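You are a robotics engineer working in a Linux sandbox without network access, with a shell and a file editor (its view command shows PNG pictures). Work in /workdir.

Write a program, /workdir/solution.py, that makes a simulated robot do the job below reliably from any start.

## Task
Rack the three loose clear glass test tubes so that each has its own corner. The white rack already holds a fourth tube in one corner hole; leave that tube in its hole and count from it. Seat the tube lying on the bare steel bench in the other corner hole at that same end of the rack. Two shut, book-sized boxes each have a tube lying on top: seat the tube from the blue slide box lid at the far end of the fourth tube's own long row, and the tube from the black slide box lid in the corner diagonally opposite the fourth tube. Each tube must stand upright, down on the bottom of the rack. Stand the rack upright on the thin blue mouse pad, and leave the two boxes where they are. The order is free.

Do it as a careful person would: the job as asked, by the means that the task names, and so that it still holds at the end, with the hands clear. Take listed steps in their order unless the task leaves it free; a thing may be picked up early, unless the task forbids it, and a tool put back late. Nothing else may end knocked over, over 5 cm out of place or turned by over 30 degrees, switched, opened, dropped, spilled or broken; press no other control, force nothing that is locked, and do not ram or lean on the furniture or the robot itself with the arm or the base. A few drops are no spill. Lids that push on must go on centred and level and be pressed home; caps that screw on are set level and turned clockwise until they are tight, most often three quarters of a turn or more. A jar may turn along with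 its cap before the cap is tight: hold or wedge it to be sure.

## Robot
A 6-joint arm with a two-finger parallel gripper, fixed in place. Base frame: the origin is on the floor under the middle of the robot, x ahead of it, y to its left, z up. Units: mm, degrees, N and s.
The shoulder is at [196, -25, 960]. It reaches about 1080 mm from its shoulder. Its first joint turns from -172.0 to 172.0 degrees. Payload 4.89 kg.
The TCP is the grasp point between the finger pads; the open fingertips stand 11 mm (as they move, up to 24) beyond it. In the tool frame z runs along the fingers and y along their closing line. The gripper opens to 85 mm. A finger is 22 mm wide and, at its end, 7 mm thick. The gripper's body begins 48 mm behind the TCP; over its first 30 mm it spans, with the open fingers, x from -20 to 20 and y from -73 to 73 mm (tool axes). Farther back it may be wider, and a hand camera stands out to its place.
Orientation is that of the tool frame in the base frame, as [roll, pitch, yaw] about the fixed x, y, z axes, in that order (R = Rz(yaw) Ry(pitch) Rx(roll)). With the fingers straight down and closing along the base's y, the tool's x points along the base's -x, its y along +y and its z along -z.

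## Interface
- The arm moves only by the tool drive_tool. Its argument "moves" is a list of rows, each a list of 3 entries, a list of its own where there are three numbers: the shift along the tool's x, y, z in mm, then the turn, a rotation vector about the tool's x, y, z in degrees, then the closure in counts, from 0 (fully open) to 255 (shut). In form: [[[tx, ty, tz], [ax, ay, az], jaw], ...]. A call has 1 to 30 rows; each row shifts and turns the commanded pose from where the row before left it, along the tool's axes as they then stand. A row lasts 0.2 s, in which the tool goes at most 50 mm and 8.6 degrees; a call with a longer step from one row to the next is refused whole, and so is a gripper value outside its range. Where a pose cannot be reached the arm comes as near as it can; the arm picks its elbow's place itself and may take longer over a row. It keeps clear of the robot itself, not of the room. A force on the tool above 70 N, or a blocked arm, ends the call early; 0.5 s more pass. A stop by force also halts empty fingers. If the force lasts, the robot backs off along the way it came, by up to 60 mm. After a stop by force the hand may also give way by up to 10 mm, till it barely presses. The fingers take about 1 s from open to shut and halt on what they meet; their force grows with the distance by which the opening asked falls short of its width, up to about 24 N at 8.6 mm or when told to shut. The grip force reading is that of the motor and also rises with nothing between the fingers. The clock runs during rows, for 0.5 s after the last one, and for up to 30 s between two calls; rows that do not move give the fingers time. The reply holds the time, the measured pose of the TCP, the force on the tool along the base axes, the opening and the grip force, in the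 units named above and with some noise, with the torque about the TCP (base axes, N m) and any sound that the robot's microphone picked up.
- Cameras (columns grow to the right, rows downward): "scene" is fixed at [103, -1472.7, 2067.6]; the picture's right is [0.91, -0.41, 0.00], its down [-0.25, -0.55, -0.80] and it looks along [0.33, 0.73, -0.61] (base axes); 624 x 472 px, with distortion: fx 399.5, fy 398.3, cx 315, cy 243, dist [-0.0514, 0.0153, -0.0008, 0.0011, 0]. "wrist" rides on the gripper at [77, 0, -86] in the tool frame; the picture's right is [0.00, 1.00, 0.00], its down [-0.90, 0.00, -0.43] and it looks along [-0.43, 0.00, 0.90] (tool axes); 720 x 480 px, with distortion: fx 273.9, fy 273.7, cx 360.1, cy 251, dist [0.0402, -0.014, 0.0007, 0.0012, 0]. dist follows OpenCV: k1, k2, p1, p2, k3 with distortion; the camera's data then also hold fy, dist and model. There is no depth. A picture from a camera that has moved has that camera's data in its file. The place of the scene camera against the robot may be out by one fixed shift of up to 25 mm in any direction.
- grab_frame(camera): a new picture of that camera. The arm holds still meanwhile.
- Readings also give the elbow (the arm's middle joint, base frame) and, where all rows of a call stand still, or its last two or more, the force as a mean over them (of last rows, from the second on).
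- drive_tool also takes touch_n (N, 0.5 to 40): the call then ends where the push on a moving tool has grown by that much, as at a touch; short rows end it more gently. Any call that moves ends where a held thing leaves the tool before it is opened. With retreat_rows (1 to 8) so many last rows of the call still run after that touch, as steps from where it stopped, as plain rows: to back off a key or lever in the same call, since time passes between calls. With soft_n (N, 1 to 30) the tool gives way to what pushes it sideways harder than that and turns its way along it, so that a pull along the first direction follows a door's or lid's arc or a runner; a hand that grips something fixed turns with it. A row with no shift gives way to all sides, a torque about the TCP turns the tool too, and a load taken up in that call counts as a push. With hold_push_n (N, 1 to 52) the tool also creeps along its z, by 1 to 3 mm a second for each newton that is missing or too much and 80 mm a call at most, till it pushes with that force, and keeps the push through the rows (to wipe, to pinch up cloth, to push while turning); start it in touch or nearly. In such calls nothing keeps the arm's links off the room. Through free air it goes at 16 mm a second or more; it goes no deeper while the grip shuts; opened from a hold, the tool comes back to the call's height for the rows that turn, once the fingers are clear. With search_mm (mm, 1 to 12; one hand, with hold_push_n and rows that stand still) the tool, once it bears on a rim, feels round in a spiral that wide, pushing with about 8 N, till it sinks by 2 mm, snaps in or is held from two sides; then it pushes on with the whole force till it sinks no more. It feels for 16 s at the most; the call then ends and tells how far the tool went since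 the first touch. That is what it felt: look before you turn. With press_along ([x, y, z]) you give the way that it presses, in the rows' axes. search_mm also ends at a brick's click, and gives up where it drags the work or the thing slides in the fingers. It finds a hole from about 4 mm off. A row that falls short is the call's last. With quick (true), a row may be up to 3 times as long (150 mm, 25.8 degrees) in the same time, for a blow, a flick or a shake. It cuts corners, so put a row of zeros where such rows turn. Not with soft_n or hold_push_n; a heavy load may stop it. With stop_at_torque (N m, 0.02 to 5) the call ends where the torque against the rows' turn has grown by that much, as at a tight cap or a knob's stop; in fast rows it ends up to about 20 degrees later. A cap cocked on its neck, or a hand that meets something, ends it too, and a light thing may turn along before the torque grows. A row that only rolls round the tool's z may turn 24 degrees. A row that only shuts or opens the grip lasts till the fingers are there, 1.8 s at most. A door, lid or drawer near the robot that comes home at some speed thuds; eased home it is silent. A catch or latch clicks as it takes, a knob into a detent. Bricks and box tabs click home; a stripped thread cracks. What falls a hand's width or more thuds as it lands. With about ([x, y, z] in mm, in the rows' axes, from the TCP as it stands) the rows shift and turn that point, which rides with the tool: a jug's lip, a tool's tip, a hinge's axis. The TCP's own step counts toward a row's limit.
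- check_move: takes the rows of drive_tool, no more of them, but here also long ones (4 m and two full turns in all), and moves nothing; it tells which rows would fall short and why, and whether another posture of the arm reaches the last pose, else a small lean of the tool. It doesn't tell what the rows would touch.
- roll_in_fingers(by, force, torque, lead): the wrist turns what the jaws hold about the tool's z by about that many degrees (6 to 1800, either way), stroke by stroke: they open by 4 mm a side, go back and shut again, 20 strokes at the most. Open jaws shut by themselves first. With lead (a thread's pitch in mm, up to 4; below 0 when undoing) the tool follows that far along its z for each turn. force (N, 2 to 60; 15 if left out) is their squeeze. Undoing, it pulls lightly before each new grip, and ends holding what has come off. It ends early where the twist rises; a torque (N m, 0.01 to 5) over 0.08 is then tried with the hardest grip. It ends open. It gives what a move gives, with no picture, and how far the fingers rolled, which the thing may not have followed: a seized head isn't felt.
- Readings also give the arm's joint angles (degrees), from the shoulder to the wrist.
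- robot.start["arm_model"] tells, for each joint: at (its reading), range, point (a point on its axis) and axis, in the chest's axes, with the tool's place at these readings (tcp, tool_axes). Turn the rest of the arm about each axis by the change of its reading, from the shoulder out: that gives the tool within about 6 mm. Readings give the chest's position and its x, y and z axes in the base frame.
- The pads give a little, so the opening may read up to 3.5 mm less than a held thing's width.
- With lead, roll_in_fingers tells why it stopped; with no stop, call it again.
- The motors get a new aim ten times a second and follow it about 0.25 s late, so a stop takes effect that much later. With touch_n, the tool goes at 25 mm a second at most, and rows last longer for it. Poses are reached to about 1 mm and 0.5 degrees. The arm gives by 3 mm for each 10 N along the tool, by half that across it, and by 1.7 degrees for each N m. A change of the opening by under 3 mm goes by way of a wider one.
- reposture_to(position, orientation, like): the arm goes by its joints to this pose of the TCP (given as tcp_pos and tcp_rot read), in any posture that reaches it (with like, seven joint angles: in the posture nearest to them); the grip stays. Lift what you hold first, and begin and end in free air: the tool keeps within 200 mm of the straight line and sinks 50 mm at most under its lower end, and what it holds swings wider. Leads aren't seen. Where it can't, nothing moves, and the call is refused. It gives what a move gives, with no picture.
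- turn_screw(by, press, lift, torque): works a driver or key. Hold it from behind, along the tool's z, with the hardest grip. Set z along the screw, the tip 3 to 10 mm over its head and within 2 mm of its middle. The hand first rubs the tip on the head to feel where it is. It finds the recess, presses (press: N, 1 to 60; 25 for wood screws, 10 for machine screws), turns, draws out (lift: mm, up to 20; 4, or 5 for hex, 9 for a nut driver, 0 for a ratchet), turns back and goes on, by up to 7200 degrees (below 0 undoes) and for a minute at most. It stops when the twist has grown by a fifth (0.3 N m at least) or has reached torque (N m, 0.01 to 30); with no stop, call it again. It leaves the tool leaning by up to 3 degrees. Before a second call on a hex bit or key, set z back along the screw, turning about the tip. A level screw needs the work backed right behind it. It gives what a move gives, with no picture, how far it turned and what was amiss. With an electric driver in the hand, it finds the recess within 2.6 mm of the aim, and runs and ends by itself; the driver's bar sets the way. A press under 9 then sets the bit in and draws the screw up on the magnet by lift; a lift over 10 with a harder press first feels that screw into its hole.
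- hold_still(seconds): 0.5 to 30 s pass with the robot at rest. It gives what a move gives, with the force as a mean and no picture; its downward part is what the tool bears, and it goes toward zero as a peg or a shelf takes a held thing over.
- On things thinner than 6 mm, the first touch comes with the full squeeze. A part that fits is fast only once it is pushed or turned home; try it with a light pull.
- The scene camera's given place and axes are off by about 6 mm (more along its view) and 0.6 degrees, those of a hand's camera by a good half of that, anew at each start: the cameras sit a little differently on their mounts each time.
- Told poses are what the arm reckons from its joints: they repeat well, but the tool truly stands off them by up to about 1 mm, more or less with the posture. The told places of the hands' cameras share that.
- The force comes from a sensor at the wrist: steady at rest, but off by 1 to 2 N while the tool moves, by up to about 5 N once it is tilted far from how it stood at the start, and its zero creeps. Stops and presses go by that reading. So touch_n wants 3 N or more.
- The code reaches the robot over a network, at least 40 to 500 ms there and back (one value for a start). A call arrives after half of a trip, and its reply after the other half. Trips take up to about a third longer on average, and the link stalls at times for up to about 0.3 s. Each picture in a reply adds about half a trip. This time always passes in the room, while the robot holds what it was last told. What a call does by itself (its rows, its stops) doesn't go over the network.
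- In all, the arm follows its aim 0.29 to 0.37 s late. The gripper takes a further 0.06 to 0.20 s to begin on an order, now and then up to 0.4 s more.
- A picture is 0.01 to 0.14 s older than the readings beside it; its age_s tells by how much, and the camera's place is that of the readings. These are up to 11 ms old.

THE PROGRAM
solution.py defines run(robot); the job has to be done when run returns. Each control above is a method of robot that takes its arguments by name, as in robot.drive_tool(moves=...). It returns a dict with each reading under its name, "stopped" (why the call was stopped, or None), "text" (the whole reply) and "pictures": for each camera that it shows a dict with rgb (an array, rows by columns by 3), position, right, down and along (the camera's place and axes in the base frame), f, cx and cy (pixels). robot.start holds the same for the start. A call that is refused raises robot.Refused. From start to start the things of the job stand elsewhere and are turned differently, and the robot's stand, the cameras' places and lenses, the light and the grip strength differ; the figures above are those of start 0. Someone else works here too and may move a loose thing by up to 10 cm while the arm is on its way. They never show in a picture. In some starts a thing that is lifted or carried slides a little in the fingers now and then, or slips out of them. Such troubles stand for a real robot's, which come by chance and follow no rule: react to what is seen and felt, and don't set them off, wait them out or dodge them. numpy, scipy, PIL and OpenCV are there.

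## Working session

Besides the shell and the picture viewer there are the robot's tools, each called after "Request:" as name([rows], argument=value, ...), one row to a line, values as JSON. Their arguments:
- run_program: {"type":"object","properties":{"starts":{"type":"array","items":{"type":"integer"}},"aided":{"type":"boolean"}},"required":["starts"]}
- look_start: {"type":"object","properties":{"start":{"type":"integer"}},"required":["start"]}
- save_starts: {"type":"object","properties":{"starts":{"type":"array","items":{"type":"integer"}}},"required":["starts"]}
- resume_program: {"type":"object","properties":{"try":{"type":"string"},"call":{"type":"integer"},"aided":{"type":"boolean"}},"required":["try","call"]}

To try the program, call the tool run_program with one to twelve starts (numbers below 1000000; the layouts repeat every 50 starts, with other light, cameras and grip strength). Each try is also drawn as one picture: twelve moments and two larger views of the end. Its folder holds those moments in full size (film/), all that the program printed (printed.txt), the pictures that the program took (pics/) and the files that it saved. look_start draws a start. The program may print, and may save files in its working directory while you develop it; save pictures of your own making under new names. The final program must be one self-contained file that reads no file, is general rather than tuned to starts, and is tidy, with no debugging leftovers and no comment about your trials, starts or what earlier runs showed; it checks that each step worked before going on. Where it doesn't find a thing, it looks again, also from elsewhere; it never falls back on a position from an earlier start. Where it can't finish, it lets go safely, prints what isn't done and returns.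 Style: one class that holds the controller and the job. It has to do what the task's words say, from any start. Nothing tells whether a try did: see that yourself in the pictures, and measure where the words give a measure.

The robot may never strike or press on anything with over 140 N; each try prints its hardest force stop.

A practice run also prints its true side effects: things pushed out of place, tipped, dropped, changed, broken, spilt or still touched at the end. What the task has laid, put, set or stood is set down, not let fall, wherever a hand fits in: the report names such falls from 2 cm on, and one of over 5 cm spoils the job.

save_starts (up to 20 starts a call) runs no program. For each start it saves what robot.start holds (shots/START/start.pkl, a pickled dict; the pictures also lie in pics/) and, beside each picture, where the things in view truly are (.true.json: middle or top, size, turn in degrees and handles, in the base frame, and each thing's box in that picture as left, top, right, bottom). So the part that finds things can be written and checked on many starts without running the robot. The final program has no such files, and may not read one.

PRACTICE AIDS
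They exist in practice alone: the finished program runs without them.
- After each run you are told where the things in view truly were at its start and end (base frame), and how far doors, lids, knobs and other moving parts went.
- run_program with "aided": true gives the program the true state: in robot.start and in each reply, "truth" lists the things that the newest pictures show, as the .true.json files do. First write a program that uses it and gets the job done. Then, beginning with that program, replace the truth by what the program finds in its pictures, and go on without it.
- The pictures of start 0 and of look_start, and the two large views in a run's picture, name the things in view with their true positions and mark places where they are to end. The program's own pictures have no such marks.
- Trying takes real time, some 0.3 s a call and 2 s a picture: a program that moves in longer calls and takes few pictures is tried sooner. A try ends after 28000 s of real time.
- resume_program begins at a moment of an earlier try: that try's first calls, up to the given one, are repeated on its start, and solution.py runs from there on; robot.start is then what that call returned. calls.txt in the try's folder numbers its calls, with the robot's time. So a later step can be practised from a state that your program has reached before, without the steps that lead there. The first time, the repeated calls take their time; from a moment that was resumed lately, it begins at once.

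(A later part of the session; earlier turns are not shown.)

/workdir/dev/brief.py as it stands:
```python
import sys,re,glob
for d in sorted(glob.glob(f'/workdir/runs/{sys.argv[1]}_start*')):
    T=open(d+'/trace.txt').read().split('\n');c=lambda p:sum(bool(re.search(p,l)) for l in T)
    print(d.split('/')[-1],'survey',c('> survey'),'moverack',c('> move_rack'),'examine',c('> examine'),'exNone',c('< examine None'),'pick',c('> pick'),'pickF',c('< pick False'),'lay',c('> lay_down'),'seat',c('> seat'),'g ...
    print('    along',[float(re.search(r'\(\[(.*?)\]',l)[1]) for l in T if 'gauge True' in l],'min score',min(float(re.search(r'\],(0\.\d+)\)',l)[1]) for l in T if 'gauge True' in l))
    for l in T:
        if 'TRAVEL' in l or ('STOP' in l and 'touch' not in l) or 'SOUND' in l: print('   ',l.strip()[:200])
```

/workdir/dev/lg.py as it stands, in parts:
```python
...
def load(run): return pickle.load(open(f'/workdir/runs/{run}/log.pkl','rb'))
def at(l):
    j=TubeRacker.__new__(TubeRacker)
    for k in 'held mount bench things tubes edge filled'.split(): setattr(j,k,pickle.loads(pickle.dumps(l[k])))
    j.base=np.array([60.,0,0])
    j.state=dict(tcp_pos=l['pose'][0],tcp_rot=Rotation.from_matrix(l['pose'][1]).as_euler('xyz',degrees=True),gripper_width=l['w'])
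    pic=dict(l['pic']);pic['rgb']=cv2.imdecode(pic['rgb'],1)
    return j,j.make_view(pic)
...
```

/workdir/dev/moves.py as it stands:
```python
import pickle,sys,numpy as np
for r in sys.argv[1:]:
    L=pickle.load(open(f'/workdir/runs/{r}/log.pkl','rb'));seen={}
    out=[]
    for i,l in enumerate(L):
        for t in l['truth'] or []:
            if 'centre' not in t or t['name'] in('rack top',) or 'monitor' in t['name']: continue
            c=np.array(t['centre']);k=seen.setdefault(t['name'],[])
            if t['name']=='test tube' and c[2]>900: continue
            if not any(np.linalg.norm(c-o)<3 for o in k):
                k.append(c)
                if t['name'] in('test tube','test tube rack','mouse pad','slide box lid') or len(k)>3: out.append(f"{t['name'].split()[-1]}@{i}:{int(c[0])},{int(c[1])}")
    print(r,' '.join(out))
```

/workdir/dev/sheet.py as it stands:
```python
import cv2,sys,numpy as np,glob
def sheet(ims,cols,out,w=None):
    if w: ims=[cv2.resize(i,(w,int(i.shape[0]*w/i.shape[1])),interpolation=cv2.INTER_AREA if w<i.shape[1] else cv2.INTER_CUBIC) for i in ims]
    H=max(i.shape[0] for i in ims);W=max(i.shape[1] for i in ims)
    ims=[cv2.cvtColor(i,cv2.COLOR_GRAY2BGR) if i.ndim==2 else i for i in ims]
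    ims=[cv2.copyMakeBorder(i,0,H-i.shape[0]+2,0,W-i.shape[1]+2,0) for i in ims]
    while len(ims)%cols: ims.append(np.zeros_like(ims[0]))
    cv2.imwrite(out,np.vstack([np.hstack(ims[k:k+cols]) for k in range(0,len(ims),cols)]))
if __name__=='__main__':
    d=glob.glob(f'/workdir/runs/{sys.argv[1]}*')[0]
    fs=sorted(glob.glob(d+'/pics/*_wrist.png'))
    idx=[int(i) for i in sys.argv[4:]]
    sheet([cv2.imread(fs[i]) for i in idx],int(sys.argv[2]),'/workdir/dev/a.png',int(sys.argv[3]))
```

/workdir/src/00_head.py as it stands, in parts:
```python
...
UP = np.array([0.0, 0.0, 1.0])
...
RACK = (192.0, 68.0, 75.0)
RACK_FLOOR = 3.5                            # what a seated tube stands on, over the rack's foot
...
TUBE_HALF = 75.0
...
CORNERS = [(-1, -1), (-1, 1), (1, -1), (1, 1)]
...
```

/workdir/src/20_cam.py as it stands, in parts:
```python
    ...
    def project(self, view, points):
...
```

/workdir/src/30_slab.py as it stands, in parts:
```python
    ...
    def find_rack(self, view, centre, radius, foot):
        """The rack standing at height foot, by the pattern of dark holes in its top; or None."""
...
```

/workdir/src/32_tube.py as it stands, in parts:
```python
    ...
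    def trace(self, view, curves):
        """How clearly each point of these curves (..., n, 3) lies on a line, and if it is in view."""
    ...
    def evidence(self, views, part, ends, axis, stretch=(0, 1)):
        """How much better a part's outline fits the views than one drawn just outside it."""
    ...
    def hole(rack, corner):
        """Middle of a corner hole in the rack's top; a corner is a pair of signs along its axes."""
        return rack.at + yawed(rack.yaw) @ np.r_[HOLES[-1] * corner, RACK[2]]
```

Request:
run_program(starts=[18,20,21,23,24,25,26,27,28,29], aided=true)

```text
start 18: the program ran to its end; ended at 595 s after 278 calls; force stops 0; side effects: none; picture: runs/013_start18/film.png
truly, at the start (base frame, mm): test tube middle [515.0, -409.0, 858.0], turned 77.0 degrees; rack top [395.0, -643.0, 854.0], turned 45.0 degrees; tube stand middle [1486.0, 117.0, 1210.0], turned -145.0 degrees; test tube middle [810.0, -280.0, 893.0], turned -50.0 degrees; rack top [524.0, -559.0, 854.0], turned 45.0 degrees; test tube middle [154.0, -812.0, 892.0], turned -37.0 degrees; rack top [502.0, -536.0, 854.0], turned 45.0 degrees; test tube rack middle [460.0, -601.0, 887.0], turned 45.0 degrees; mouse pad middle [699.0, -477.0, 851.0], turned -130.0 degrees; test tube middle [419.0, -672.0, 929.0], turned -67.0 degrees
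truly, at the end (base frame, mm): test tube middle [620.0, -506.0, 931.0], turned 99.0 degrees; rack top [623.0, -512.0, 857.0], turned 49.0 degrees; tube stand middle [1486.0, 117.0, 1210.0], turned -145.0 degrees; test tube middle [747.0, -417.0, 932.0], turned 18.0 degrees; rack top [746.0, -419.0, 857.0], turned 49.0 degrees; test tube middle [722.0, -395.0, 932.0], turned 5.0 degrees; rack top [722.0, -398.0, 857.0], turned 49.0 degrees; test tube rack middle [684.0, -465.0, 890.0], turned 49.0 degrees; mouse pad middle [699.0, -477.0, 851.0], turned -130.0 degrees; test tube middle [648.0, -539.0, 932.0], turned -63.0 degrees; monitor dimmer button middle [830.0, -654.0, 1025.0], slid to -0.0 (shut 0.0, open 1.0)
truly, parts that move: monitor brighter button slides from 0 (shut) to 1 (open) mm: -0 at the start, -0 to -0 on the way, -0 at the end; monitor dimmer button slides from 0 (shut) to 1 (open) mm: -0 at the start, -0 to -0 on the way, -0 at the end; monitor auto adjust button slides from 0 (shut) to 1 (open) mm: -0 at the start, -0 to -0 on the way, -0 at the end; monitor power button slides from 0 (shut) to 1 (open) mm: -0 at the start, -0 to -0 on the way, -0 at the end; monitor screen turns from -5 (shut) to 21 (open) degrees: 9 at the start, 9 to 9 on the way, 9 at the end; monitor menu button slides from 0 (shut) to 1 (open) mm: -0 at the start, -0 to -0 on the way, -0 at the end; lift clamp knob turns from 0 (shut) to 90 (open) degrees: 0 at the start, 0 to 0 on the way, 0 at the end; dial turns from 0 (shut) to 355 (open) degrees: 0 at the start, 0 to 0 on the way, 0 at the end
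Done: the rack is on the pad, a tube in each corner.

start 20: the program ran to its end; ended at 459 s after 224 calls; force stops 0; side effects: none; picture: runs/013_start20/film.png
truly, at the start (base frame, mm): test tube middle [559.0, -327.0, 858.0], turned -144.0 degrees; tube stand middle [1454.0, 104.0, 1210.0], turned -135.0 degrees; test tube middle [761.0, -216.0, 893.0], turned -15.0 degrees; rack top [397.0, -516.0, 854.0], turned 86.0 degrees; test tube middle [209.0, -798.0, 893.0], turned -26.0 degrees; test tube rack middle [376.0, -590.0, 887.0], turned 86.0 degrees; mouse pad middle [628.0, -477.0, 851.0], turned -130.0 degrees; slide box lid middle [764.0, -240.0, 881.0], turned -135.0 degrees; slide box middle [764.0, -240.0, 864.0], turned -135.0 degrees
truly, at the end (base frame, mm): test tube middle [547.0, -509.0, 932.0], turned 121.0 degrees; rack top [551.0, -513.0, 857.0], turned 50.0 degrees; tube stand middle [1454.0, 104.0, 1210.0], turned -135.0 degrees; test tube middle [670.0, -415.0, 932.0], turned 125.0 degrees; rack top [673.0, -418.0, 857.0], turned 50.0 degrees; test tube middle [644.0, -393.0, 931.0], turned 150.0 degrees; rack top [648.0, -397.0, 857.0], turned 50.0 degrees; test tube rack middle [612.0, -465.0, 890.0], turned 50.0 degrees; mouse pad middle [628.0, -477.0, 851.0], turned -130.0 degrees; test tube middle [578.0, -539.0, 932.0], turned -62.0 degrees; slide box lid middle [764.0, -240.0, 881.0], turned -135.0 degrees; slide box middle [764.0, -240.0, 864.0], turned -135.0 degrees; monitor power button middle [753.0, -646.0, 965.0], slid to -0.0 (shut 0.0, open 1.0); monitor screen middle [938.0, -519.0, 1083.0], turned to 9.0 degrees (shut -5.0, open 21.0)
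truly, parts that move: monitor screen turns from -5 (shut) to 21 (open) degrees: 9 at the start, 9 to 9 on the way, 9 at the end; monitor brighter button slides from 0 (shut) to 1 (open) mm: -0 at the start, -0 to -0 on the way, -0 at the end; monitor power button slides from 0 (shut) to 1 (open) mm: -0 at the start, -0 to -0 on the way, -0 at the end; monitor menu button slides from 0 (shut) to 1 (open) mm: -0 at the start, -0 to -0 on the way, -0 at the end; monitor dimmer button slides from 0 (shut) to 1 (open) mm: -0 at the start, -0 to -0 on the way, -0 at the end; monitor auto adjust button slides from 0 (shut) to 1 (open) mm: -0 at the start, -0 to -0 on the way, -0 at the end; lift clamp knob turns from 0 (shut) to 90 (open) degrees: 0 at the start, 0 to 0 on the way, 0 at the end; dial turns from 0 (shut) to 355 (open) degrees: 0 at the start, 0 to 0 on the way, 0 at the end
Done: the rack is on the pad, a tube in each corner.

start 21: the program ran to its end; ended at 585 s after 240 calls; force stops 0; side effects: none; picture: runs/013_start21/film.png
truly, at the start (base frame, mm): test tube middle [463.0, -365.0, 858.0], turned 62.0 degrees; rack top [364.0, -696.0, 854.0], turned 49.0 degrees; tube stand middle [1471.0, 125.0, 1210.0], turned -132.0 degrees; test tube middle [823.0, -223.0, 893.0], turned -24.0 degrees; rack top [486.0, -603.0, 854.0], turned 49.0 degrees; test tube middle [200.0, -762.0, 893.0], turned -72.0 degrees; rack top [462.0, -582.0, 854.0], turned 49.0 degrees; test tube rack middle [425.0, -650.0, 887.0], turned 49.0 degrees; mouse pad middle [696.0, -522.0, 851.0], turned -47.0 degrees; slide box lid middle [198.0, -764.0, 881.0], turned -45.0 degrees; slide box middle [198.0, -764.0, 864.0], turned -45.0 degrees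; test tube middle [390.0, -723.0, 929.0], turned -63.0 degrees
truly, at the end (base frame, mm): test tube middle [613.0, -541.0, 931.0], turned 126.0 degrees; rack top [616.0, -546.0, 857.0], turned 43.0 degrees; tube stand middle [1471.0, 125.0, 1210.0], turned -132.0 degrees; test tube middle [745.0, -463.0, 932.0], turned 144.0 degrees; rack top [748.0, -466.0, 857.0], turned 43.0 degrees; test tube middle [723.0, -438.0, 931.0], turned 126.0 degrees; rack top [726.0, -443.0, 857.0], turned 43.0 degrees; test tube rack middle [682.0, -506.0, 890.0], turned 43.0 degrees; mouse pad middle [696.0, -522.0, 851.0], turned -47.0 degrees; test tube middle [639.0, -576.0, 932.0], turned -68.0 degrees; sample cup middle [552.0, -665.0, 868.0], turned -138.0 degrees; bottle cap middle [644.0, -742.0, 957.0], turned -143.0 degrees
truly, parts that move: monitor brighter button slides from 0 (shut) to 1 (open) mm: -0 at the start, -0 to -0 on the way, -0 at the end; monitor screen turns from -5 (shut) to 21 (open) degrees: 9 at the start, 9 to 9 on the way, 9 at the end; monitor power button slides from 0 (shut) to 1 (open) mm: -0 at the start, -0 to -0 on the way, -0 at the end; monitor menu button slides from 0 (shut) to 1 (open) mm: -0 at the start, -0 to -0 on the way, -0 at the end; monitor auto adjust button slides from 0 (shut) to 1 (open) mm: -0 at the start, -0 to -0 on the way, -0 at the end; monitor dimmer button slides from 0 (shut) to 1 (open) mm: -0 at the start, -0 to -0 on the way, -0 at the end; lift clamp knob turns from 0 (shut) to 90 (open) degrees: 0 at the start, 0 to 0 on the way, 0 at the end; dial turns from 0 (shut) to 355 (open) degrees: 0 at the start, 0 to 0 on the way, 0 at the end
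Done: the rack is on the pad, a tube in each corner.

start 23: the program ran to its end; ended at 458 s after 224 calls; force stops 0; side effects: none; picture: runs/013_start23/film.png
truly, at the start (base frame, mm): test tube middle [662.0, -321.0, 858.0], turned 84.0 degrees; rack top [519.0, -672.0, 854.0], turned 123.0 degrees; tube stand middle [1409.0, 200.0, 1210.0], turned -46.0 degrees; test tube middle [962.0, -209.0, 893.0], turned 99.0 degrees; rack top [464.0, -528.0, 854.0], turned 123.0 degrees; test tube middle [319.0, -715.0, 892.0], turned -47.0 degrees; rack top [437.0, -546.0, 854.0], turned 123.0 degrees; test tube rack middle [492.0, -600.0, 887.0], turned 123.0 degrees; mouse pad middle [770.0, -477.0, 851.0], turned -130.0 degrees; test tube middle [552.0, -655.0, 929.0], turned 11.0 degrees
truly, at the end (base frame, mm): test tube middle [691.0, -513.0, 932.0], turned -99.0 degrees; rack top [692.0, -510.0, 857.0], turned 49.0 degrees; tube stand middle [1409.0, 200.0, 1210.0], turned -46.0 degrees; test tube middle [810.0, -416.0, 932.0], turned -170.0 degrees; rack top [815.0, -416.0, 857.0], turned 49.0 degrees; test tube middle [788.0, -390.0, 931.0], turned 119.0 degrees; rack top [790.0, -396.0, 857.0], turned 49.0 degrees; test tube rack middle [754.0, -463.0, 890.0], turned 49.0 degrees; mouse pad middle [770.0, -477.0, 851.0], turned -130.0 degrees; test tube middle [718.0, -537.0, 932.0], turned -62.0 degrees
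truly, parts that move: monitor brighter button slides from 0 (shut) to 1 (open) mm: -0 at the start, -0 to -0 on the way, -0 at the end; monitor dimmer button slides from 0 (shut) to 1 (open) mm: -0 at the start, -0 to -0 on the way, -0 at the end; monitor power button slides from 0 (shut) to 1 (open) mm: -0 at the start, -0 to -0 on the way, -0 at the end; monitor screen turns from -5 (shut) to 21 (open) degrees: 9 at the start, 9 to 9 on the way, 9 at the end; monitor menu button slides from 0 (shut) to 1 (open) mm: -0 at the start, -0 to -0 on the way, -0 at the end; monitor auto adjust button slides from 0 (shut) to 1 (open) mm: -0 at the start, -0 to -0 on the way, -0 at the end; lift clamp knob turns from 0 (shut) to 90 (open) degrees: 0 at the start, 0 to 0 on the way, 0 at the end; sample lift slides from 0 (shut) to 35 (open) mm: -0 at the start, -0 to -0 on the way, -0 at the end
Done: the rack is on the pad, a tube in each corner.

start 24: the program ran to its end; ended at 459 s after 215 calls; force stops 0; side effects: none; picture: runs/013_start24/film.png
truly, at the start (base frame, mm): test tube middle [490.0, -332.0, 858.0], turned -157.0 degrees; rack top [436.0, -606.0, 854.0], turned 171.0 degrees; tube stand middle [1281.0, 253.0, 1210.0], turned -118.0 degrees; test tube middle [796.0, -179.0, 893.0], turned 106.0 degrees; rack top [292.0, -551.0, 854.0], turned 171.0 degrees; test tube middle [178.0, -737.0, 893.0], turned -109.0 degrees; rack top [287.0, -582.0, 854.0], turned 171.0 degrees; test tube rack middle [364.0, -578.0, 887.0], turned 171.0 degrees; mouse pad middle [709.0, -571.0, 851.0], turned 133.0 degrees; slide box lid middle [198.0, -764.0, 881.0], turned -45.0 degrees; slide box middle [198.0, -764.0, 864.0], turned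 -45.0 degrees; test tube middle [445.0, -570.0, 929.0], turned 59.0 degrees
truly, at the end (base frame, mm): test tube middle [625.0, -589.0, 932.0], turned 87.0 degrees; rack top [627.0, -595.0, 857.0], turned 43.0 degrees; tube stand middle [1281.0, 253.0, 1210.0], turned -118.0 degrees; test tube middle [756.0, -513.0, 932.0], turned 86.0 degrees; rack top [759.0, -516.0, 857.0], turned 43.0 degrees; test tube middle [741.0, -492.0, 932.0], turned -24.0 degrees; rack top [737.0, -492.0, 857.0], turned 43.0 degrees; test tube rack middle [693.0, -555.0, 890.0], turned 43.0 degrees; mouse pad middle [709.0, -571.0, 851.0], turned 133.0 degrees; test tube middle [650.0, -625.0, 932.0], turned -69.0 degrees; monitor auto adjust button middle [792.0, -617.0, 1009.0], slid to -0.0 (shut 0.0, open 1.0); sample cup middle [552.0, -665.0, 868.0], turned -138.0 degrees; bottle cap middle [644.0, -742.0, 957.0], turned -143.0 degrees; sample cup middle [481.0, -721.0, 868.0], turned -121.0 degrees
truly, parts that move: monitor screen turns from -5 (shut) to 21 (open) degrees: 9 at the start, 9 to 9 on the way, 9 at the end; monitor brighter button slides from 0 (shut) to 1 (open) mm: -0 at the start, -0 to -0 on the way, -0 at the end; monitor dimmer button slides from 0 (shut) to 1 (open) mm: -0 at the start, -0 to -0 on the way, -0 at the end; monitor power button slides from 0 (shut) to 1 (open) mm: -0 at the start, -0 to -0 on the way, -0 at the end; monitor auto adjust button slides from 0 (shut) to 1 (open) mm: -0 at the start, -0 to -0 on the way, -0 at the end; monitor menu button slides from 0 (shut) to 1 (open) mm: -0 at the start, -0 to -0 on the way, -0 at the end; lift clamp knob turns from 0 (shut) to 90 (open) degrees: 0 at the start, 0 to 0 on the way, 0 at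 the end; sample lift slides from 0 (shut) to 35 (open) mm: -0 at the start, -0 to -0 on the way, -0 at the end
Done: the rack is on the pad, a tube in each corner.

start 25: the program ran to its end; ended at 551 s after 246 calls; force stops 0; side effects: none; picture: runs/013_start25/film.png
truly, at the start (base frame, mm): test tube middle [513.0, -425.0, 858.0], turned -139.0 degrees; rack top [522.0, -711.0, 854.0], turned 133.0 degrees; tube stand middle [1544.0, 15.0, 1210.0], turned -127.0 degrees; test tube middle [817.0, -323.0, 893.0], turned -24.0 degrees; rack top [442.0, -579.0, 854.0], turned 133.0 degrees; test tube middle [274.0, -777.0, 893.0], turned 95.0 degrees; rack top [419.0, -601.0, 854.0], turned 133.0 degrees; test tube rack middle [482.0, -645.0, 887.0], turned 133.0 degrees; mouse pad middle [734.0, -512.0, 851.0], turned -130.0 degrees
truly, at the end (base frame, mm): test tube middle [651.0, -543.0, 932.0], turned 125.0 degrees; rack top [655.0, -546.0, 857.0], turned 50.0 degrees; tube stand middle [1544.0, 15.0, 1210.0], turned -127.0 degrees; test tube middle [774.0, -450.0, 932.0], turned 125.0 degrees; rack top [777.0, -452.0, 857.0], turned 50.0 degrees; test tube middle [749.0, -427.0, 932.0], turned 141.0 degrees; rack top [753.0, -431.0, 857.0], turned 50.0 degrees; test tube rack middle [716.0, -499.0, 890.0], turned 50.0 degrees; mouse pad middle [734.0, -512.0, 851.0], turned -130.0 degrees; test tube middle [682.0, -573.0, 932.0], turned -62.0 degrees
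truly, parts that move: monitor dimmer button slides from 0 (shut) to 1 (open) mm: -0 at the start, -0 to -0 on the way, -0 at the end; monitor power button slides from 0 (shut) to 1 (open) mm: -0 at the start, -0 to -0 on the way, -0 at the end; monitor menu button slides from 0 (shut) to 1 (open) mm: -0 at the start, -0 to -0 on the way, -0 at the end; monitor auto adjust button slides from 0 (shut) to 1 (open) mm: -0 at the start, -0 to -0 on the way, -0 at the end; monitor screen turns from -5 (shut) to 21 (open) degrees: 9 at the start, 9 to 9 on the way, 9 at the end; monitor brighter button slides from 0 (shut) to 1 (open) mm: -0 at the start, -0 to -0 on the way, -0 at the end; dial turns from 0 (shut) to 355 (open) degrees: 0 at the start, 0 to 0 on the way, 0 at the end
Done: the rack is on the pad, a tube in each corner.

start 26: the program ran to its end; ended at 517 s after 246 calls; force stops 0; side effects: none; picture: runs/013_start26/film.png
truly, at the start (base frame, mm): test tube middle [564.0, -423.0, 858.0], turned -150.0 degrees; rack top [514.0, -727.0, 854.0], turned -153.0 degrees; tube stand middle [1525.0, 34.0, 1210.0], turned -135.0 degrees; test tube middle [817.0, -353.0, 893.0], turned 114.0 degrees; rack top [365.0, -765.0, 854.0], turned -153.0 degrees; test tube middle [287.0, -869.0, 893.0], turned -21.0 degrees; rack top [379.0, -794.0, 854.0], turned -153.0 degrees; test tube rack middle [439.0, -746.0, 887.0], turned -153.0 degrees; mouse pad middle [690.0, -566.0, 851.0], turned -134.0 degrees; test tube middle [500.0, -692.0, 929.0], turned 95.0 degrees
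truly, at the end (base frame, mm): test tube middle [611.0, -594.0, 932.0], turned 12.0 degrees; rack top [611.0, -596.0, 857.0], turned 47.0 degrees; tube stand middle [1525.0, 34.0, 1210.0], turned -135.0 degrees; test tube middle [735.0, -505.0, 932.0], turned 143.0 degrees; rack top [737.0, -508.0, 857.0], turned 47.0 degrees; test tube middle [714.0, -483.0, 932.0], turned 10.0 degrees; rack top [714.0, -486.0, 857.0], turned 47.0 degrees; test tube rack middle [674.0, -552.0, 890.0], turned 47.0 degrees; mouse pad middle [690.0, -566.0, 851.0], turned -134.0 degrees; test tube middle [636.0, -624.0, 932.0], turned -66.0 degrees
truly, parts that move: monitor brighter button slides from 0 (shut) to 1 (open) mm: -0 at the start, -0 to -0 on the way, -0 at the end; monitor dimmer button slides from 0 (shut) to 1 (open) mm: -0 at the start, -0 to -0 on the way, -0 at the end; monitor auto adjust button slides from 0 (shut) to 1 (open) mm: -0 at the start, -0 to -0 on the way, -0 at the end; monitor menu button slides from 0 (shut) to 1 (open) mm: -0 at the start, -0 to -0 on the way, -0 at the end; monitor power button slides from 0 (shut) to 1 (open) mm: -0 at the start, -0 to -0 on the way, -0 at the end; monitor screen turns from -5 (shut) to 21 (open) degrees: 9 at the start, 9 to 9 on the way, 9 at the end; lift clamp knob turns from 0 (shut) to 90 (open) degrees: 0 at the start, 0 to 0 on the way, 0 at the end; dial turns from 0 (shut) to 355 (open) degrees: 0 at the start, 0 to 0 on the way, 0 at the end
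Done: the rack is on the pad, a tube in each corner.

start 27: the program ran to its end; ended at 469 s after 226 calls; force stops 0; side effects: none; picture: runs/013_start27/film.png
truly, at the start (base frame, mm): test tube middle [605.0, -348.0, 858.0], turned 61.0 degrees; rack top [455.0, -723.0, 854.0], turned 102.0 degrees; tube stand middle [1551.0, 29.0, 1210.0], turned -152.0 degrees; test tube middle [901.0, -247.0, 893.0], turned -172.0 degrees; rack top [456.0, -569.0, 854.0], turned 102.0 degrees; test tube middle [260.0, -807.0, 893.0], turned 58.0 degrees; rack top [424.0, -576.0, 854.0], turned 102.0 degrees; test tube rack middle [456.0, -646.0, 887.0], turned 102.0 degrees; mouse pad middle [734.0, -512.0, 851.0], turned -130.0 degrees; test tube middle [492.0, -719.0, 929.0], turned -10.0 degrees
truly, at the end (base frame, mm): test tube middle [653.0, -543.0, 931.0], turned 144.0 degrees; rack top [658.0, -546.0, 857.0], turned 50.0 degrees; tube stand middle [1551.0, 29.0, 1210.0], turned -152.0 degrees; test tube middle [777.0, -448.0, 932.0], turned 135.0 degrees; rack top [779.0, -451.0, 857.0], turned 50.0 degrees; test tube middle [752.0, -425.0, 931.0], turned 126.0 degrees; rack top [755.0, -431.0, 857.0], turned 50.0 degrees; test tube rack middle [719.0, -499.0, 890.0], turned 50.0 degrees; mouse pad middle [734.0, -512.0, 851.0], turned -130.0 degrees; test tube middle [684.0, -573.0, 932.0], turned -62.0 degrees
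truly, parts that move: monitor power button slides from 0 (shut) to 1 (open) mm: -0 at the start, -0 to -0 on the way, -0 at the end; monitor menu button slides from 0 (shut) to 1 (open) mm: -0 at the start, -0 to -0 on the way, -0 at the end; monitor screen turns from -5 (shut) to 21 (open) degrees: 9 at the start, 9 to 9 on the way, 9 at the end; monitor auto adjust button slides from 0 (shut) to 1 (open) mm: -0 at the start, -0 to -0 on the way, -0 at the end; monitor dimmer button slides from 0 (shut) to 1 (open) mm: -0 at the start, -0 to -0 on the way, -0 at the end; monitor brighter button slides from 0 (shut) to 1 (open) mm: -0 at the start, -0 to -0 on the way, -0 at the end; lift clamp knob turns from 0 (shut) to 90 (open) degrees: 0 at the start, 0 to 0 on the way, 0 at the end; sample lift slides from 0 (shut) to 35 (open) mm: -0 at the start, -0 to -0 on the way, -0 at the end
Not done: the fourth tube is not in its corner

start 28: the program ran to its end; ended at 497 s after 230 calls; force stops 0; side effects: none; picture: runs/013_start28/film.png
truly, at the start (base frame, mm): test tube middle [520.0, -367.0, 858.0], turned -139.0 degrees; rack top [454.0, -604.0, 854.0], turned -154.0 degrees; tube stand middle [1362.0, 173.0, 1210.0], turned -174.0 degrees; test tube middle [827.0, -201.0, 893.0], turned 50.0 degrees; rack top [305.0, -642.0, 854.0], turned -154.0 degrees; test tube middle [218.0, -764.0, 893.0], turned -4.0 degrees; rack top [319.0, -671.0, 854.0], turned -154.0 degrees; test tube rack middle [380.0, -623.0, 887.0], turned -154.0 degrees; mouse pad middle [699.0, -477.0, 851.0], turned -130.0 degrees; slide box lid middle [834.0, -240.0, 881.0], turned -135.0 degrees; slide box middle [834.0, -240.0, 864.0], turned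 -135.0 degrees; test tube middle [441.0, -569.0, 929.0], turned 95.0 degrees
truly, at the end (base frame, mm): test tube middle [629.0, -509.0, 932.0], turned -11.0 degrees; rack top [626.0, -509.0, 857.0], turned 49.0 degrees; tube stand middle [1362.0, 173.0, 1210.0], turned -174.0 degrees; test tube middle [747.0, -411.0, 932.0], turned 90.0 degrees; rack top [748.0, -416.0, 857.0], turned 49.0 degrees; test tube middle [724.0, -391.0, 932.0], turned -3.0 degrees; rack top [724.0, -395.0, 857.0], turned 49.0 degrees; test tube rack middle [687.0, -462.0, 890.0], turned 49.0 degrees; mouse pad middle [699.0, -477.0, 851.0], turned -130.0 degrees; test tube middle [652.0, -536.0, 932.0], turned -62.0 degrees
truly, parts that move: monitor screen turns from -5 (shut) to 21 (open) degrees: 9 at the start, 9 to 9 on the way, 9 at the end; monitor brighter button slides from 0 (shut) to 1 (open) mm: -0 at the start, -0 to -0 on the way, -0 at the end; monitor dimmer button slides from 0 (shut) to 1 (open) mm: -0 at the start, -0 to -0 on the way, -0 at the end; monitor auto adjust button slides from 0 (shut) to 1 (open) mm: -0 at the start, -0 to -0 on the way, -0 at the end; monitor menu button slides from 0 (shut) to 1 (open) mm: -0 at the start, -0 to -0 on the way, -0 at the end; monitor power button slides from 0 (shut) to 1 (open) mm: -0 at the start, -0 to -0 on the way, -0 at the end; lift clamp knob turns from 0 (shut) to 90 (open) degrees: 0 at the start, 0 to 0 on the way, 0 at the end; dial turns from 0 (shut) to 355 (open) degrees: 0 at the start, 0 to 0 on the way, 0 at the end
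Done: the rack is on the pad, a tube in each corner.

start 29: the program ran to its end; ended at 566 s after 228 calls; force stops 0; side effects: none; picture: runs/013_start29/film.png
truly, at the start (base frame, mm): test tube middle [513.0, -408.0, 858.0], turned -166.0 degrees; tube stand middle [1333.0, 185.0, 1210.0], turned -107.0 degrees; test tube middle [830.0, -300.0, 892.0], turned 64.0 degrees; rack top [389.0, -598.0, 854.0], turned 93.0 degrees; test tube middle [267.0, -837.0, 892.0], turned 157.0 degrees; rack top [357.0, -600.0, 854.0], turned 93.0 degrees; test tube rack middle [376.0, -675.0, 887.0], turned 93.0 degrees; mouse pad middle [716.0, -471.0, 851.0], turned -45.0 degrees; slide box lid middle [834.0, -240.0, 881.0], turned -135.0 degrees; slide box middle [834.0, -240.0, 864.0], turned -135.0 degrees
truly, at the end (base frame, mm): test tube middle [641.0, -497.0, 932.0], turned 20.0 degrees; rack top [640.0, -500.0, 857.0], turned 46.0 degrees; tube stand middle [1333.0, 185.0, 1210.0], turned -107.0 degrees; test tube middle [769.0, -411.0, 932.0], turned 38.0 degrees; rack top [768.0, -414.0, 857.0], turned 46.0 degrees; test tube middle [747.0, -390.0, 932.0], turned 22.0 degrees; rack top [745.0, -392.0, 857.0], turned 46.0 degrees; test tube rack middle [704.0, -457.0, 890.0], turned 46.0 degrees; mouse pad middle [716.0, -471.0, 851.0], turned -45.0 degrees; test tube middle [664.0, -528.0, 932.0], turned -66.0 degrees
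truly, parts that move: monitor screen turns from -5 (shut) to 21 (open) degrees: 9 at the start, 9 to 9 on the way, 9 at the end; monitor auto adjust button slides from 0 (shut) to 1 (open) mm: -0 at the start, -0 to -0 on the way, -0 at the end; monitor menu button slides from 0 (shut) to 1 (open) mm: -0 at the start, -0 to -0 on the way, -0 at the end; monitor power button slides from 0 (shut) to 1 (open) mm: -0 at the start, -0 to -0 on the way, -0 at the end; monitor brighter button slides from 0 (shut) to 1 (open) mm: -0 at the start, -0 to -0 on the way, -0 at the end; monitor dimmer button slides from 0 (shut) to 1 (open) mm: -0 at the start, -0 to -0 on the way, -0 at the end; lift clamp knob turns from 0 (shut) to 90 (open) degrees: 0 at the start, 0 to 0 on the way, 0 at the end; dial turns from 0 (shut) to 355 (open) degrees: 0 at the start, 0 to 0 on the way, 0 at the end
Done: the rack is on the pad, a tube in each corner.
```

```bash
cd /workdir/dev; python3 brief.py 013; python3 moves.py $(ls ../runs | grep 013_); grep -h "< inspect_rack" ../runs/013_start27/trace.txt; tail -22 ../runs/013_start27/trace.txt | cut -c1-180; python3 - <<'E'
from lg import *
L=load('013_start27')
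ims=[]
for l in L[-4:]:
    j,v=at(l);c=j.project(v,j.things['rack'].at+100*UP).astype(int)
    ims.append(v.rgb.astype(np.uint8)[max(c[1]-180,0):c[1]+180,c[0]-180:c[0]+180,::-1])
sheet(ims,2,'/tmp/a.png',700)
E
```

```text
013_start18 survey 1 moverack 1 examine 6 exNone 1 pick 5 pickF 0 lay 2 seat 3 gauge 3 gaugeF 0 travelF 0 sightF 0 sound 0 otherstop 0
    along [-0.8, -0.8, -1.0] min score 0.6
013_start20 survey 1 moverack 1 examine 3 exNone 0 pick 3 pickF 0 lay 0 seat 3 gauge 3 gaugeF 0 travelF 0 sightF 0 sound 0 otherstop 0
    along [1.0, 0.8, 1.4] min score 0.61
013_start21 survey 1 moverack 1 examine 4 exNone 0 pick 4 pickF 0 lay 1 seat 3 gauge 3 gaugeF 0 travelF 0 sightF 0 sound 0 otherstop 0
    along [0.6, 1.0, 2.2] min score 0.5
013_start23 survey 1 moverack 1 examine 3 exNone 0 pick 3 pickF 0 lay 0 seat 3 gauge 3 gaugeF 0 travelF 0 sightF 0 sound 0 otherstop 0
    along [0.8, 0.0, 1.4] min score 0.47
013_start24 survey 1 moverack 1 examine 3 exNone 0 pick 3 pickF 0 lay 0 seat 3 gauge 3 gaugeF 0 travelF 0 sightF 0 sound 0 otherstop 0
    along [-0.4, -0.2, -0.4] min score 0.51
013_start25 survey 1 moverack 1 examine 4 exNone 0 pick 4 pickF 0 lay 1 seat 3 gauge 3 gaugeF 0 travelF 0 sightF 0 sound 0 otherstop 0
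    along [1.6, 1.4, 2.4] min score 0.61
013_start26 survey 1 moverack 1 examine 4 exNone 0 pick 4 pickF 0 lay 1 seat 3 gauge 3 gaugeF 0 travelF 0 sightF 0 sound 0 otherstop 0
    along [-0.4, -0.2, -0.8] min score 0.55
013_start27 survey 1 moverack 1 examine 3 exNone 0 pick 3 pickF 0 lay 0 seat 3 gauge 3 gaugeF 0 travelF 0 sightF 0 sound 0 otherstop 0
    along [-10.8, -8.0, -2.4] min score 0.55
013_start28 survey 1 moverack 1 examine 3 exNone 0 pick 3 pickF 0 lay 0 seat 3 gauge 3 gaugeF 0 travelF 0 sightF 0 sound 0 otherstop 0
    along [-1.0, -7.2, -0.8] min score 0.46
013_start29 survey 1 moverack 1 examine 3 exNone 0 pick 3 pickF 0 lay 0 seat 3 gauge 3 gaugeF 0 travelF 0 sightF 0 sound 0 otherstop 0
    along [-1.6, -2.0, -1.8] min score 0.53
013_start18 tube@0:515,-409 tube@0:810,-280 tube@0:154,-812 rack@0:460,-601 pad@0:699,-477 lid@1:834,-240 lid@2:234,-799 rack@15:684,-465 tube@26:451,-591
013_start20 tube@0:559,-327 tube@0:761,-216 tube@0:209,-798 rack@0:376,-590 pad@0:628,-477 lid@0:764,-240 lid@4:163,-799 rack@16:612,-465 cap@36:410,-1004
013_start21 tube@0:463,-365 tube@0:823,-223 tube@0:200,-762 rack@0:425,-650 pad@0:696,-522 lid@0:198,-764 lid@4:799,-205 rack@16:682,-506 tube@27:379,-600
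013_start23 tube@0:662,-321 tube@0:962,-209 tube@0:319,-715 rack@0:492,-600 pad@0:770,-477 lid@1:905,-240 lid@2:304,-799 rack@14:754,-463
013_start24 tube@0:490,-332 tube@0:796,-179 tube@0:178,-737 rack@0:364,-578 pad@0:709,-571 lid@0:198,-764 lid@4:799,-205 rack@16:693,-555 cap@31:446,-969
013_start25 tube@0:513,-425 tube@0:817,-323 tube@0:274,-777 rack@0:482,-645 pad@0:734,-512 lid@0:269,-834 lid@3:870,-276 rack@16:716,-499 tube@28:471,-630
013_start26 tube@0:564,-423 tube@0:817,-353 tube@0:287,-869 rack@0:439,-746 pad@0:690,-566 lid@0:234,-870 lid@3:834,-311 rack@15:674,-552 tube@35:403,-710
013_start27 tube@0:605,-348 tube@0:901,-247 tube@0:260,-807 rack@0:456,-646 pad@0:734,-512 lid@1:870,-276 lid@2:269,-834 rack@15:719,-499
013_start28 tube@0:520,-367 tube@0:827,-201 tube@0:218,-764 rack@0:380,-623 pad@0:699,-477 lid@0:834,-240 lid@4:234,-799 rack@16:687,-462 cap@35:481,-1004
013_start29 tube@0:513,-408 tube@0:830,-300 tube@0:267,-837 rack@0:376,-675 pad@0:716,-471 lid@0:834,-240 lid@4:234,-799 rack@16:704,-457
  < inspect_rack {(-1, -1):0.64,(-1, 1):0.24,(1, -1):0.19,(1, 1):0.21}
  < inspect_rack {(-1, -1):0.36,(-1, 1):0.17,(1, -1):0.16,(1, 1):0.19}
  < inspect_rack {(-1, -1):0.43,(-1, 1):0.57,(1, -1):0.19,(1, 1):0.18}
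  < inspect_rack {(-1, -1):0.38,(-1, 1):0.61,(1, -1):0.53,(1, 1):0.19}
  < inspect_rack {(-1, -1):0.45,(-1, 1):0.58,(1, -1):0.52,(1, 1):0.51}
< inspect_rack {(-1, -1):0.35,(-1, 1):0.59,(1, -1):0.54,(1, 1):0.54}
    gauge True ([-2.4],[-1.6],0.55) {width=16.10 middle=[45.8  0.  33.2] axis=[-0.96  0.   -0.28]}
    feel([-0. -0. -7.],2.50) False p=[739.8, -418.2, 1062.0] F=[-1.0, -2.8, -1.3] w=16.1
    feel([ -0.  -0. -15.],1.00,6.00) False p=[739.7, -418.1, 1046.6] F=[-0.6, -3.4, -1.8] w=16.1
    feel([ -0.  -0. -55.],2.00,6.00) False p=[740.5, -418.6, 990.3] F=[-0.1, -2.9, -1.6] w=16.1
    STOP stopped in row 13: touch call208 w=16.1 
    feel([ -0.  -0. -14.],0.70) True p=[740.3, -418.6, 985.9] F=[-0.1, -2.8, -1.4] w=16.1
    grip(28.00) 28.30 p=[741.6, -418.6, 985.7] F=[-1.1, -2.5, -1.3] w=28.3
  < seat None
  grip(85.00) 85.10 p=[698.6, -383.2, 1006.7] F=[-0.7, -3.2, -2.1] w=85.1
  > inspect_rack() t=445.2
    note_rack((view39),[ 717.7 -498.6  853.5],130) -> {at=[ 718.6 -499.   853.5] yaw=409.65 score=0.94}
    standing_tubes((view39),{at=[ 718.6 -499.   853.5] yaw=409.65 score=0.94},((-1,-1),(-1,1),(1,-1),(1,1))) -> [0.37 0.56 0.54 0.5 ]
    standing_tubes((view39,view40),{at=[ 718.6 -499.   853.5] yaw=409.65 score=0.94},((-1,-1),(-1,1),(1,-1),(1,1))) -> [0.45 0.58 0.52 0.51]
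  < inspect_rack {(-1, -1):0.45,(-1, 1):0.58,(1, -1):0.52,(1, 1):0.51}
< rack_tube None
> inspect_rack() t=456.1
  note_rack((view41),[ 718.6 -499.   853.5],130) -> {at=[ 718.4 -499.2  853.5] yaw=409.65 score=0.93}
  standing_tubes((view41),{at=[ 718.4 -499.2  853.5] yaw=409.65 score=0.93},((-1,-1),(-1,1),(1,-1),(1,1))) -> [0.4  0.58 0.56 0.53]
  standing_tubes((view41,view42),{at=[ 718.4 -499.2  853.5] yaw=409.65 score=0.93},((-1,-1),(-1,1),(1,-1),(1,1))) -> [0.35 0.59 0.54 0.54]
< inspect_rack {(-1, -1):0.35,(-1, 1):0.59,(1, -1):0.54,(1, 1):0.54}
> withdraw() t=464.3
< withdraw None
```

View /tmp/a.png

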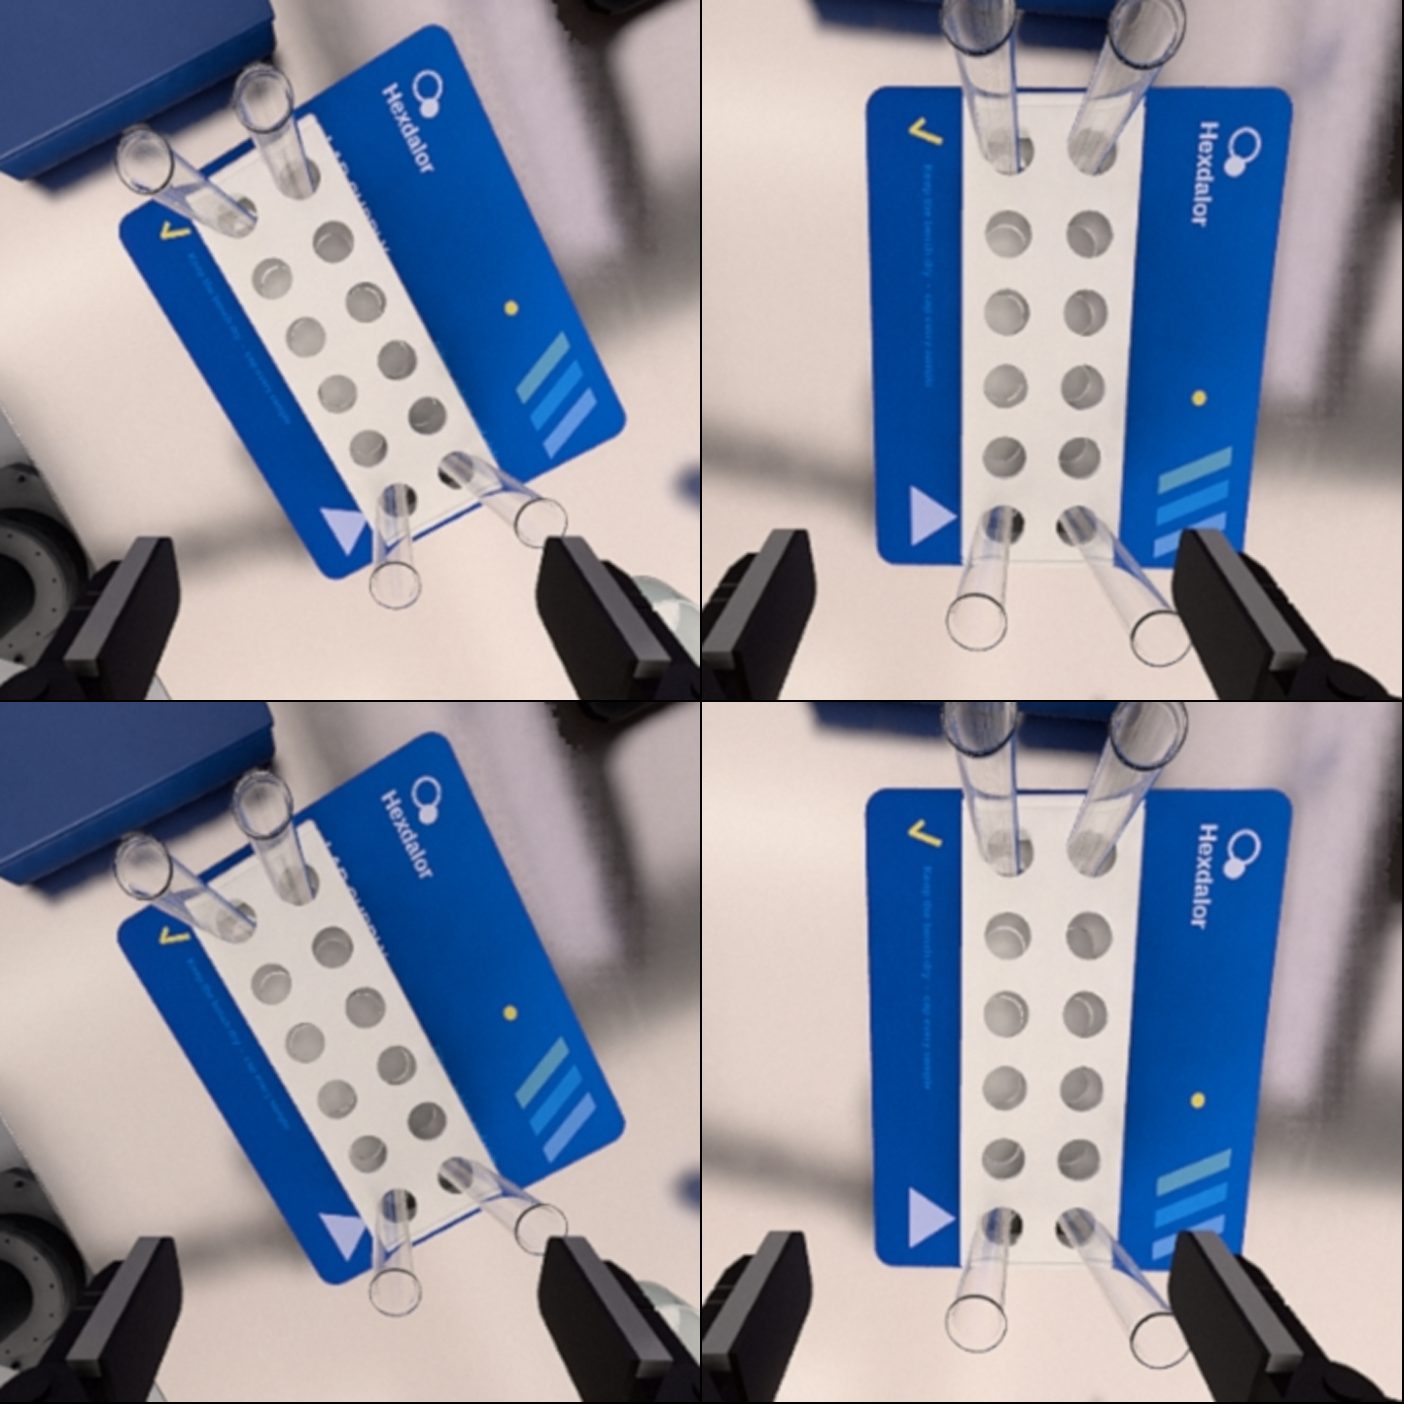

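```bash
cd /workdir/dev; cat > t_stand.py <<'E'
from lg import *
import re,glob
from multiprocessing import Pool
def st(self, views, rack, corners,R):
    leans = np.stack(np.meshgrid(*[np.arange(-R, R+.1, 0.6)] * 2, [0.0]), -1).reshape(-1, 3)
    leans = leans[np.linalg.norm(leans, axis=1) <= R]
    above = RACK_FLOOR + 2 * TUBE_HALF - RACK[2]
    out = []
    for corner in corners:
        mouths = self.hole(rack, corner) + above * UP + leans
        axes = UP + leans / (2 * TUBE_HALF)
        rim = self.evidence(views, "mouth", mouths, UP)
        wall = self.evidence(views, "wall", mouths, axes, (-above + 12, -8))
        s=0.65 * rim + 0.35 * wall;k=s.argmax()
        out.append((s[k],np.linalg.norm(leans[k]),rim[k],wall[k]))
    return out
if __name__=='__main__':
  L=load('013_start27')
  for i in (14,16,39,40,41,42):
    j,v=at(L[i]);r=j.find_rack(v,j.things['rack'].at,30,j.things['rack'].at[2]);r.yaw=j.things['rack'].yaw+(r.yaw-j.things['rack'].yaw+90)%180-90
    print(i,[' '.join(f'{x:.2f}' for x in o) for o in st(j,[v],r,CORNERS,22)])
E
python3 t_stand.py; python3 - <<'E'
import sys;sys.path.insert(0,'/workdir/dev')
import pickle
L=pickle.load(open('/workdir/runs/013_start27/log.pkl','rb'))
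for t in L[41]['truth']:
    if t['name'] in('test tube','test tube rack'): print(t)
E
```

```text
14 ['0.16 21.80 0.00 0.46', '0.13 21.80 0.00 0.38', '0.20 5.81 0.17 0.26', '0.21 9.95 0.25 0.13']
16 ['0.49 11.65 0.46 0.54', '0.28 21.58 0.11 0.58', '0.32 21.95 0.23 0.49', '0.32 21.84 0.21 0.53']
39 ['0.38 9.31 0.34 0.46', '0.58 11.26 0.68 0.41', '0.54 5.56 0.55 0.51', '0.51 13.04 0.51 0.50']
40 ['0.63 11.48 0.69 0.51', '0.60 11.12 0.64 0.51', '0.56 4.72 0.64 0.41', '0.51 12.73 0.53 0.46']
41 ['0.40 7.57 0.42 0.36', '0.60 11.60 0.71 0.38', '0.55 5.56 0.57 0.52', '0.52 13.04 0.54 0.48']
42 ['0.60 11.48 0.62 0.56', '0.63 11.12 0.71 0.48', '0.58 4.72 0.67 0.40', '0.52 12.54 0.53 0.50']
{'name': 'test tube', 'centre': [653.0, -543.0, 931.0], 'size': [150.0, 17.0, 17.0], 'yaw': 144.0, 'tilt': 95, 'foot_top_z': [856.0, 1007.0]}
{'name': 'test tube', 'centre': [777.0, -448.0, 932.0], 'size': [150.0, 17.0, 17.0], 'yaw': 135.0, 'tilt': 91, 'foot_top_z': [857.0, 1007.0]}
{'name': 'test tube', 'centre': [752.0, -425.0, 931.0], 'size': [150.0, 17.0, 17.0], 'yaw': 126.0, 'tilt': 95, 'foot_top_z': [856.0, 1007.0]}
{'name': 'test tube rack', 'centre': [719.0, -499.0, 890.0], 'size': [192.0, 68.0, 75.0], 'yaw': 50.0, 'tilt': 0, 'foot_top_z': [853.0, 928.0]}
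{'name': 'test tube', 'centre': [684.0, -573.0, 932.0], 'size': [150.0, 17.0, 17.0], 'yaw': -62.0, 'tilt': 91, 'foot_top_z': [856.0, 1007.0]}
```

```bash
cd /workdir; python3 - <<'E'
import glob,re,numpy as np
S=[]
for f in glob.glob('runs/0[01][0-9]_start*/trace.txt'):
    if f.split('/')[1][:3] in('008','009','010','012','013'):
        for l in open(f):
            m=re.search(r'standing_tubes\(\(view\d+\),.*-> \[(.*)\]',l)
            if m: S+=[float(x) for x in m[1].split()]
h,e=np.histogram(S,np.arange(0,0.85,0.03));print(len(S));print([(round(a,2),int(b)) for a,b in zip(e,h)])
E
grep -n -B2 -A6 "examine None" runs/013_start18/trace.txt | cut -c1-220; grep -n "spot_on_bench" runs/013_start18/trace.txt | cut -c1-400
```

```text
772
[(np.float64(0.0), 0), (np.float64(0.03), 0), (np.float64(0.06), 0), (np.float64(0.09), 0), (np.float64(0.12), 1), (np.float64(0.15), 35), (np.float64(0.18), 77), (np.float64(0.21), 92), (np.float64(0.24), 68), (np.float64(0.27), 25), (np.float64(0.3), 5), (np.float64(0.33), 0), (np.float64(0.36), 3), (np.float64(0.39), 3), (np.float64(0.42), 3), (np.float64(0.45), 13), (np.float64(0.48), 31), (np.float64(0.51), 31), (np.float64(0.54), 70), (np.float64(0.57), 100), (np.float64(0.6), 88), (np.float64(0.63), 63), (np.float64(0.66), 35), (np.float64(0.69), 18), (np.float64(0.72), 10), (np.float64(0.75), 1), (np.float64(0.78), 0), (np.float64(0.81), 0)]
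133-      fit_tube((view33,view34),{at=[ 254.6 -809.1  891.6] yaw=136.00 score=0.19},65) -> {at=[ 289.4 -849.9  891.6] yaw=-45.20 score=0.31 ends=0.28 sure=0.05}
134-      fit_tube((view33,view34,view35,view36),{at=[ 289.4 -849.9  891.6] yaw=-45.20 score=0.31 ends=0.28 sure=0.05},65) -> {at=[ 277.6 -838.3  891.6] yaw=-45.44 score=0.13 ends=0.24 sure=0.06}
135:    < examine None
136-    > examine({at=[ 165.3 -819.1  891.6] yaw=140.00 score=0.50}) t=434.8
137-      fit_tube((view38,view39),{at=[ 165.3 -819.1  891.6] yaw=140.00 score=0.50},65) -> {at=[ 153.8 -812.   891.6] yaw=-37.48 score=0.71 ends=0.47 sure=0.22}
138-    < examine {at=[ 153.8 -812.   891.6] yaw=-37.48 score=0.71 ends=0.47 sure=0.22}
139-  < find_tube {at=[ 153.8 -812.   891.6] yaw=-37.48 score=0.71 ends=0.47 sure=0.22}
140-  racking_grasp(black,{at=[ 153.8 -812.   891.6] yaw=-37.48 score=0.71 ends=0.47 sure=0.22}) -> None
141-  > bring_nearer(black,{at=[ 153.8 -812.   891.6] yaw=-37.48 score=0.71 ends=0.47 sure=0.22}) t=443.3
9:  spot_on_bench((view0,view1,view2,view8,view9,view10,view11)) -> ({at=[ 516.  -408.8  857.6] yaw=76.00 score=0.71},{at=[ 538.7 -300.9  857.6] yaw=80.00 score=0.28},{at=[ 489.1 -515.7  857.6] yaw=74.00 score=0.26},{at=[ 569.6 -689.5  857.6] yaw=78.00 score=0.06},{at=[ 514.3 -531.9  857.6] yaw=102.00 score=0.05})
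```

```bash
cd /workdir; python3 - <<'E'
import glob,re,numpy as np
np.set_printoptions(precision=2,suppress=True,linewidth=200)
S=[];P=[];G=[]
for f in glob.glob('runs/0[01][0-9]_start*/trace.txt'):
    if f.split('/')[1][:3] in('008','009','010','012','013'):
        for l in open(f):
            m=re.search(r'< examine \{.*score=(\S+) ends=(\S+) sure=(\S+)\}',l)
            if m: S.append([float(x) for x in m.groups()])
            m=re.search(r'fit_tube\(\(view\d+\),.*-> \{.*score=(\S+) ends=(\S+) sure=(\S+)\}',l)
            if m: P.append([float(x) for x in m.groups()])
            m=re.search(r'> examine\(\{.*score=(\d\.\d+)\}',l)
            if m: G.append(float(m[1]))
for A in (S,P): print(len(A));print(np.sort(np.array(A),0)[:10].T)
print(np.sort(G)[:20])
E
for f in runs/01[23]_start*/trace.txt; do grep spot_on_bench $f | grep -o "score=[0-9.]*" | head -3 | tr '\n' ' ' | sed 's/score=//g'; echo -n "| "; done
```

```text
125
[[0.36 0.46 0.48 0.49 0.49 0.49 0.5  0.5  0.5  0.51]
 [0.36 0.37 0.38 0.39 0.39 0.4  0.4  0.41 0.41 0.41]
 [0.08 0.11 0.11 0.11 0.12 0.13 0.13 0.14 0.14 0.15]]
125
[[0.45 0.45 0.49 0.49 0.52 0.53 0.54 0.55 0.55 0.55]
 [0.26 0.28 0.32 0.35 0.38 0.38 0.39 0.4  0.4  0.4 ]
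 [0.   0.02 0.04 0.06 0.06 0.07 0.07 0.08 0.1  0.1 ]]
[0.19 0.2  0.21 0.25 0.27 0.27 0.28 0.29 0.29 0.3  0.31 0.31 0.31 0.33 0.34 0.35 0.36 0.36 0.36 0.36]
0.60 0.10 0.08 | 0.67 0.09 0.04 | 0.61 0.26 0.07 | 0.66 0.14 0.11 | 0.71 0.10 0.09 | 0.70 0.13 0.08 | 0.31 0.10 0.05 | 0.38 0.06 0.05 | 0.71 0.28 0.26 | 0.61 0.24 0.07 | 0.46 0.15 0.05 | 0.44 0.12 0.07 | 0.57 0.12 0.05 | 0.37 0.10 0.09 | 0.70 0.11 0.11 | 0.57 0.07 0.06 | 0.52 0.09 0.06 | 0.58 0.17 0.05 | 
```

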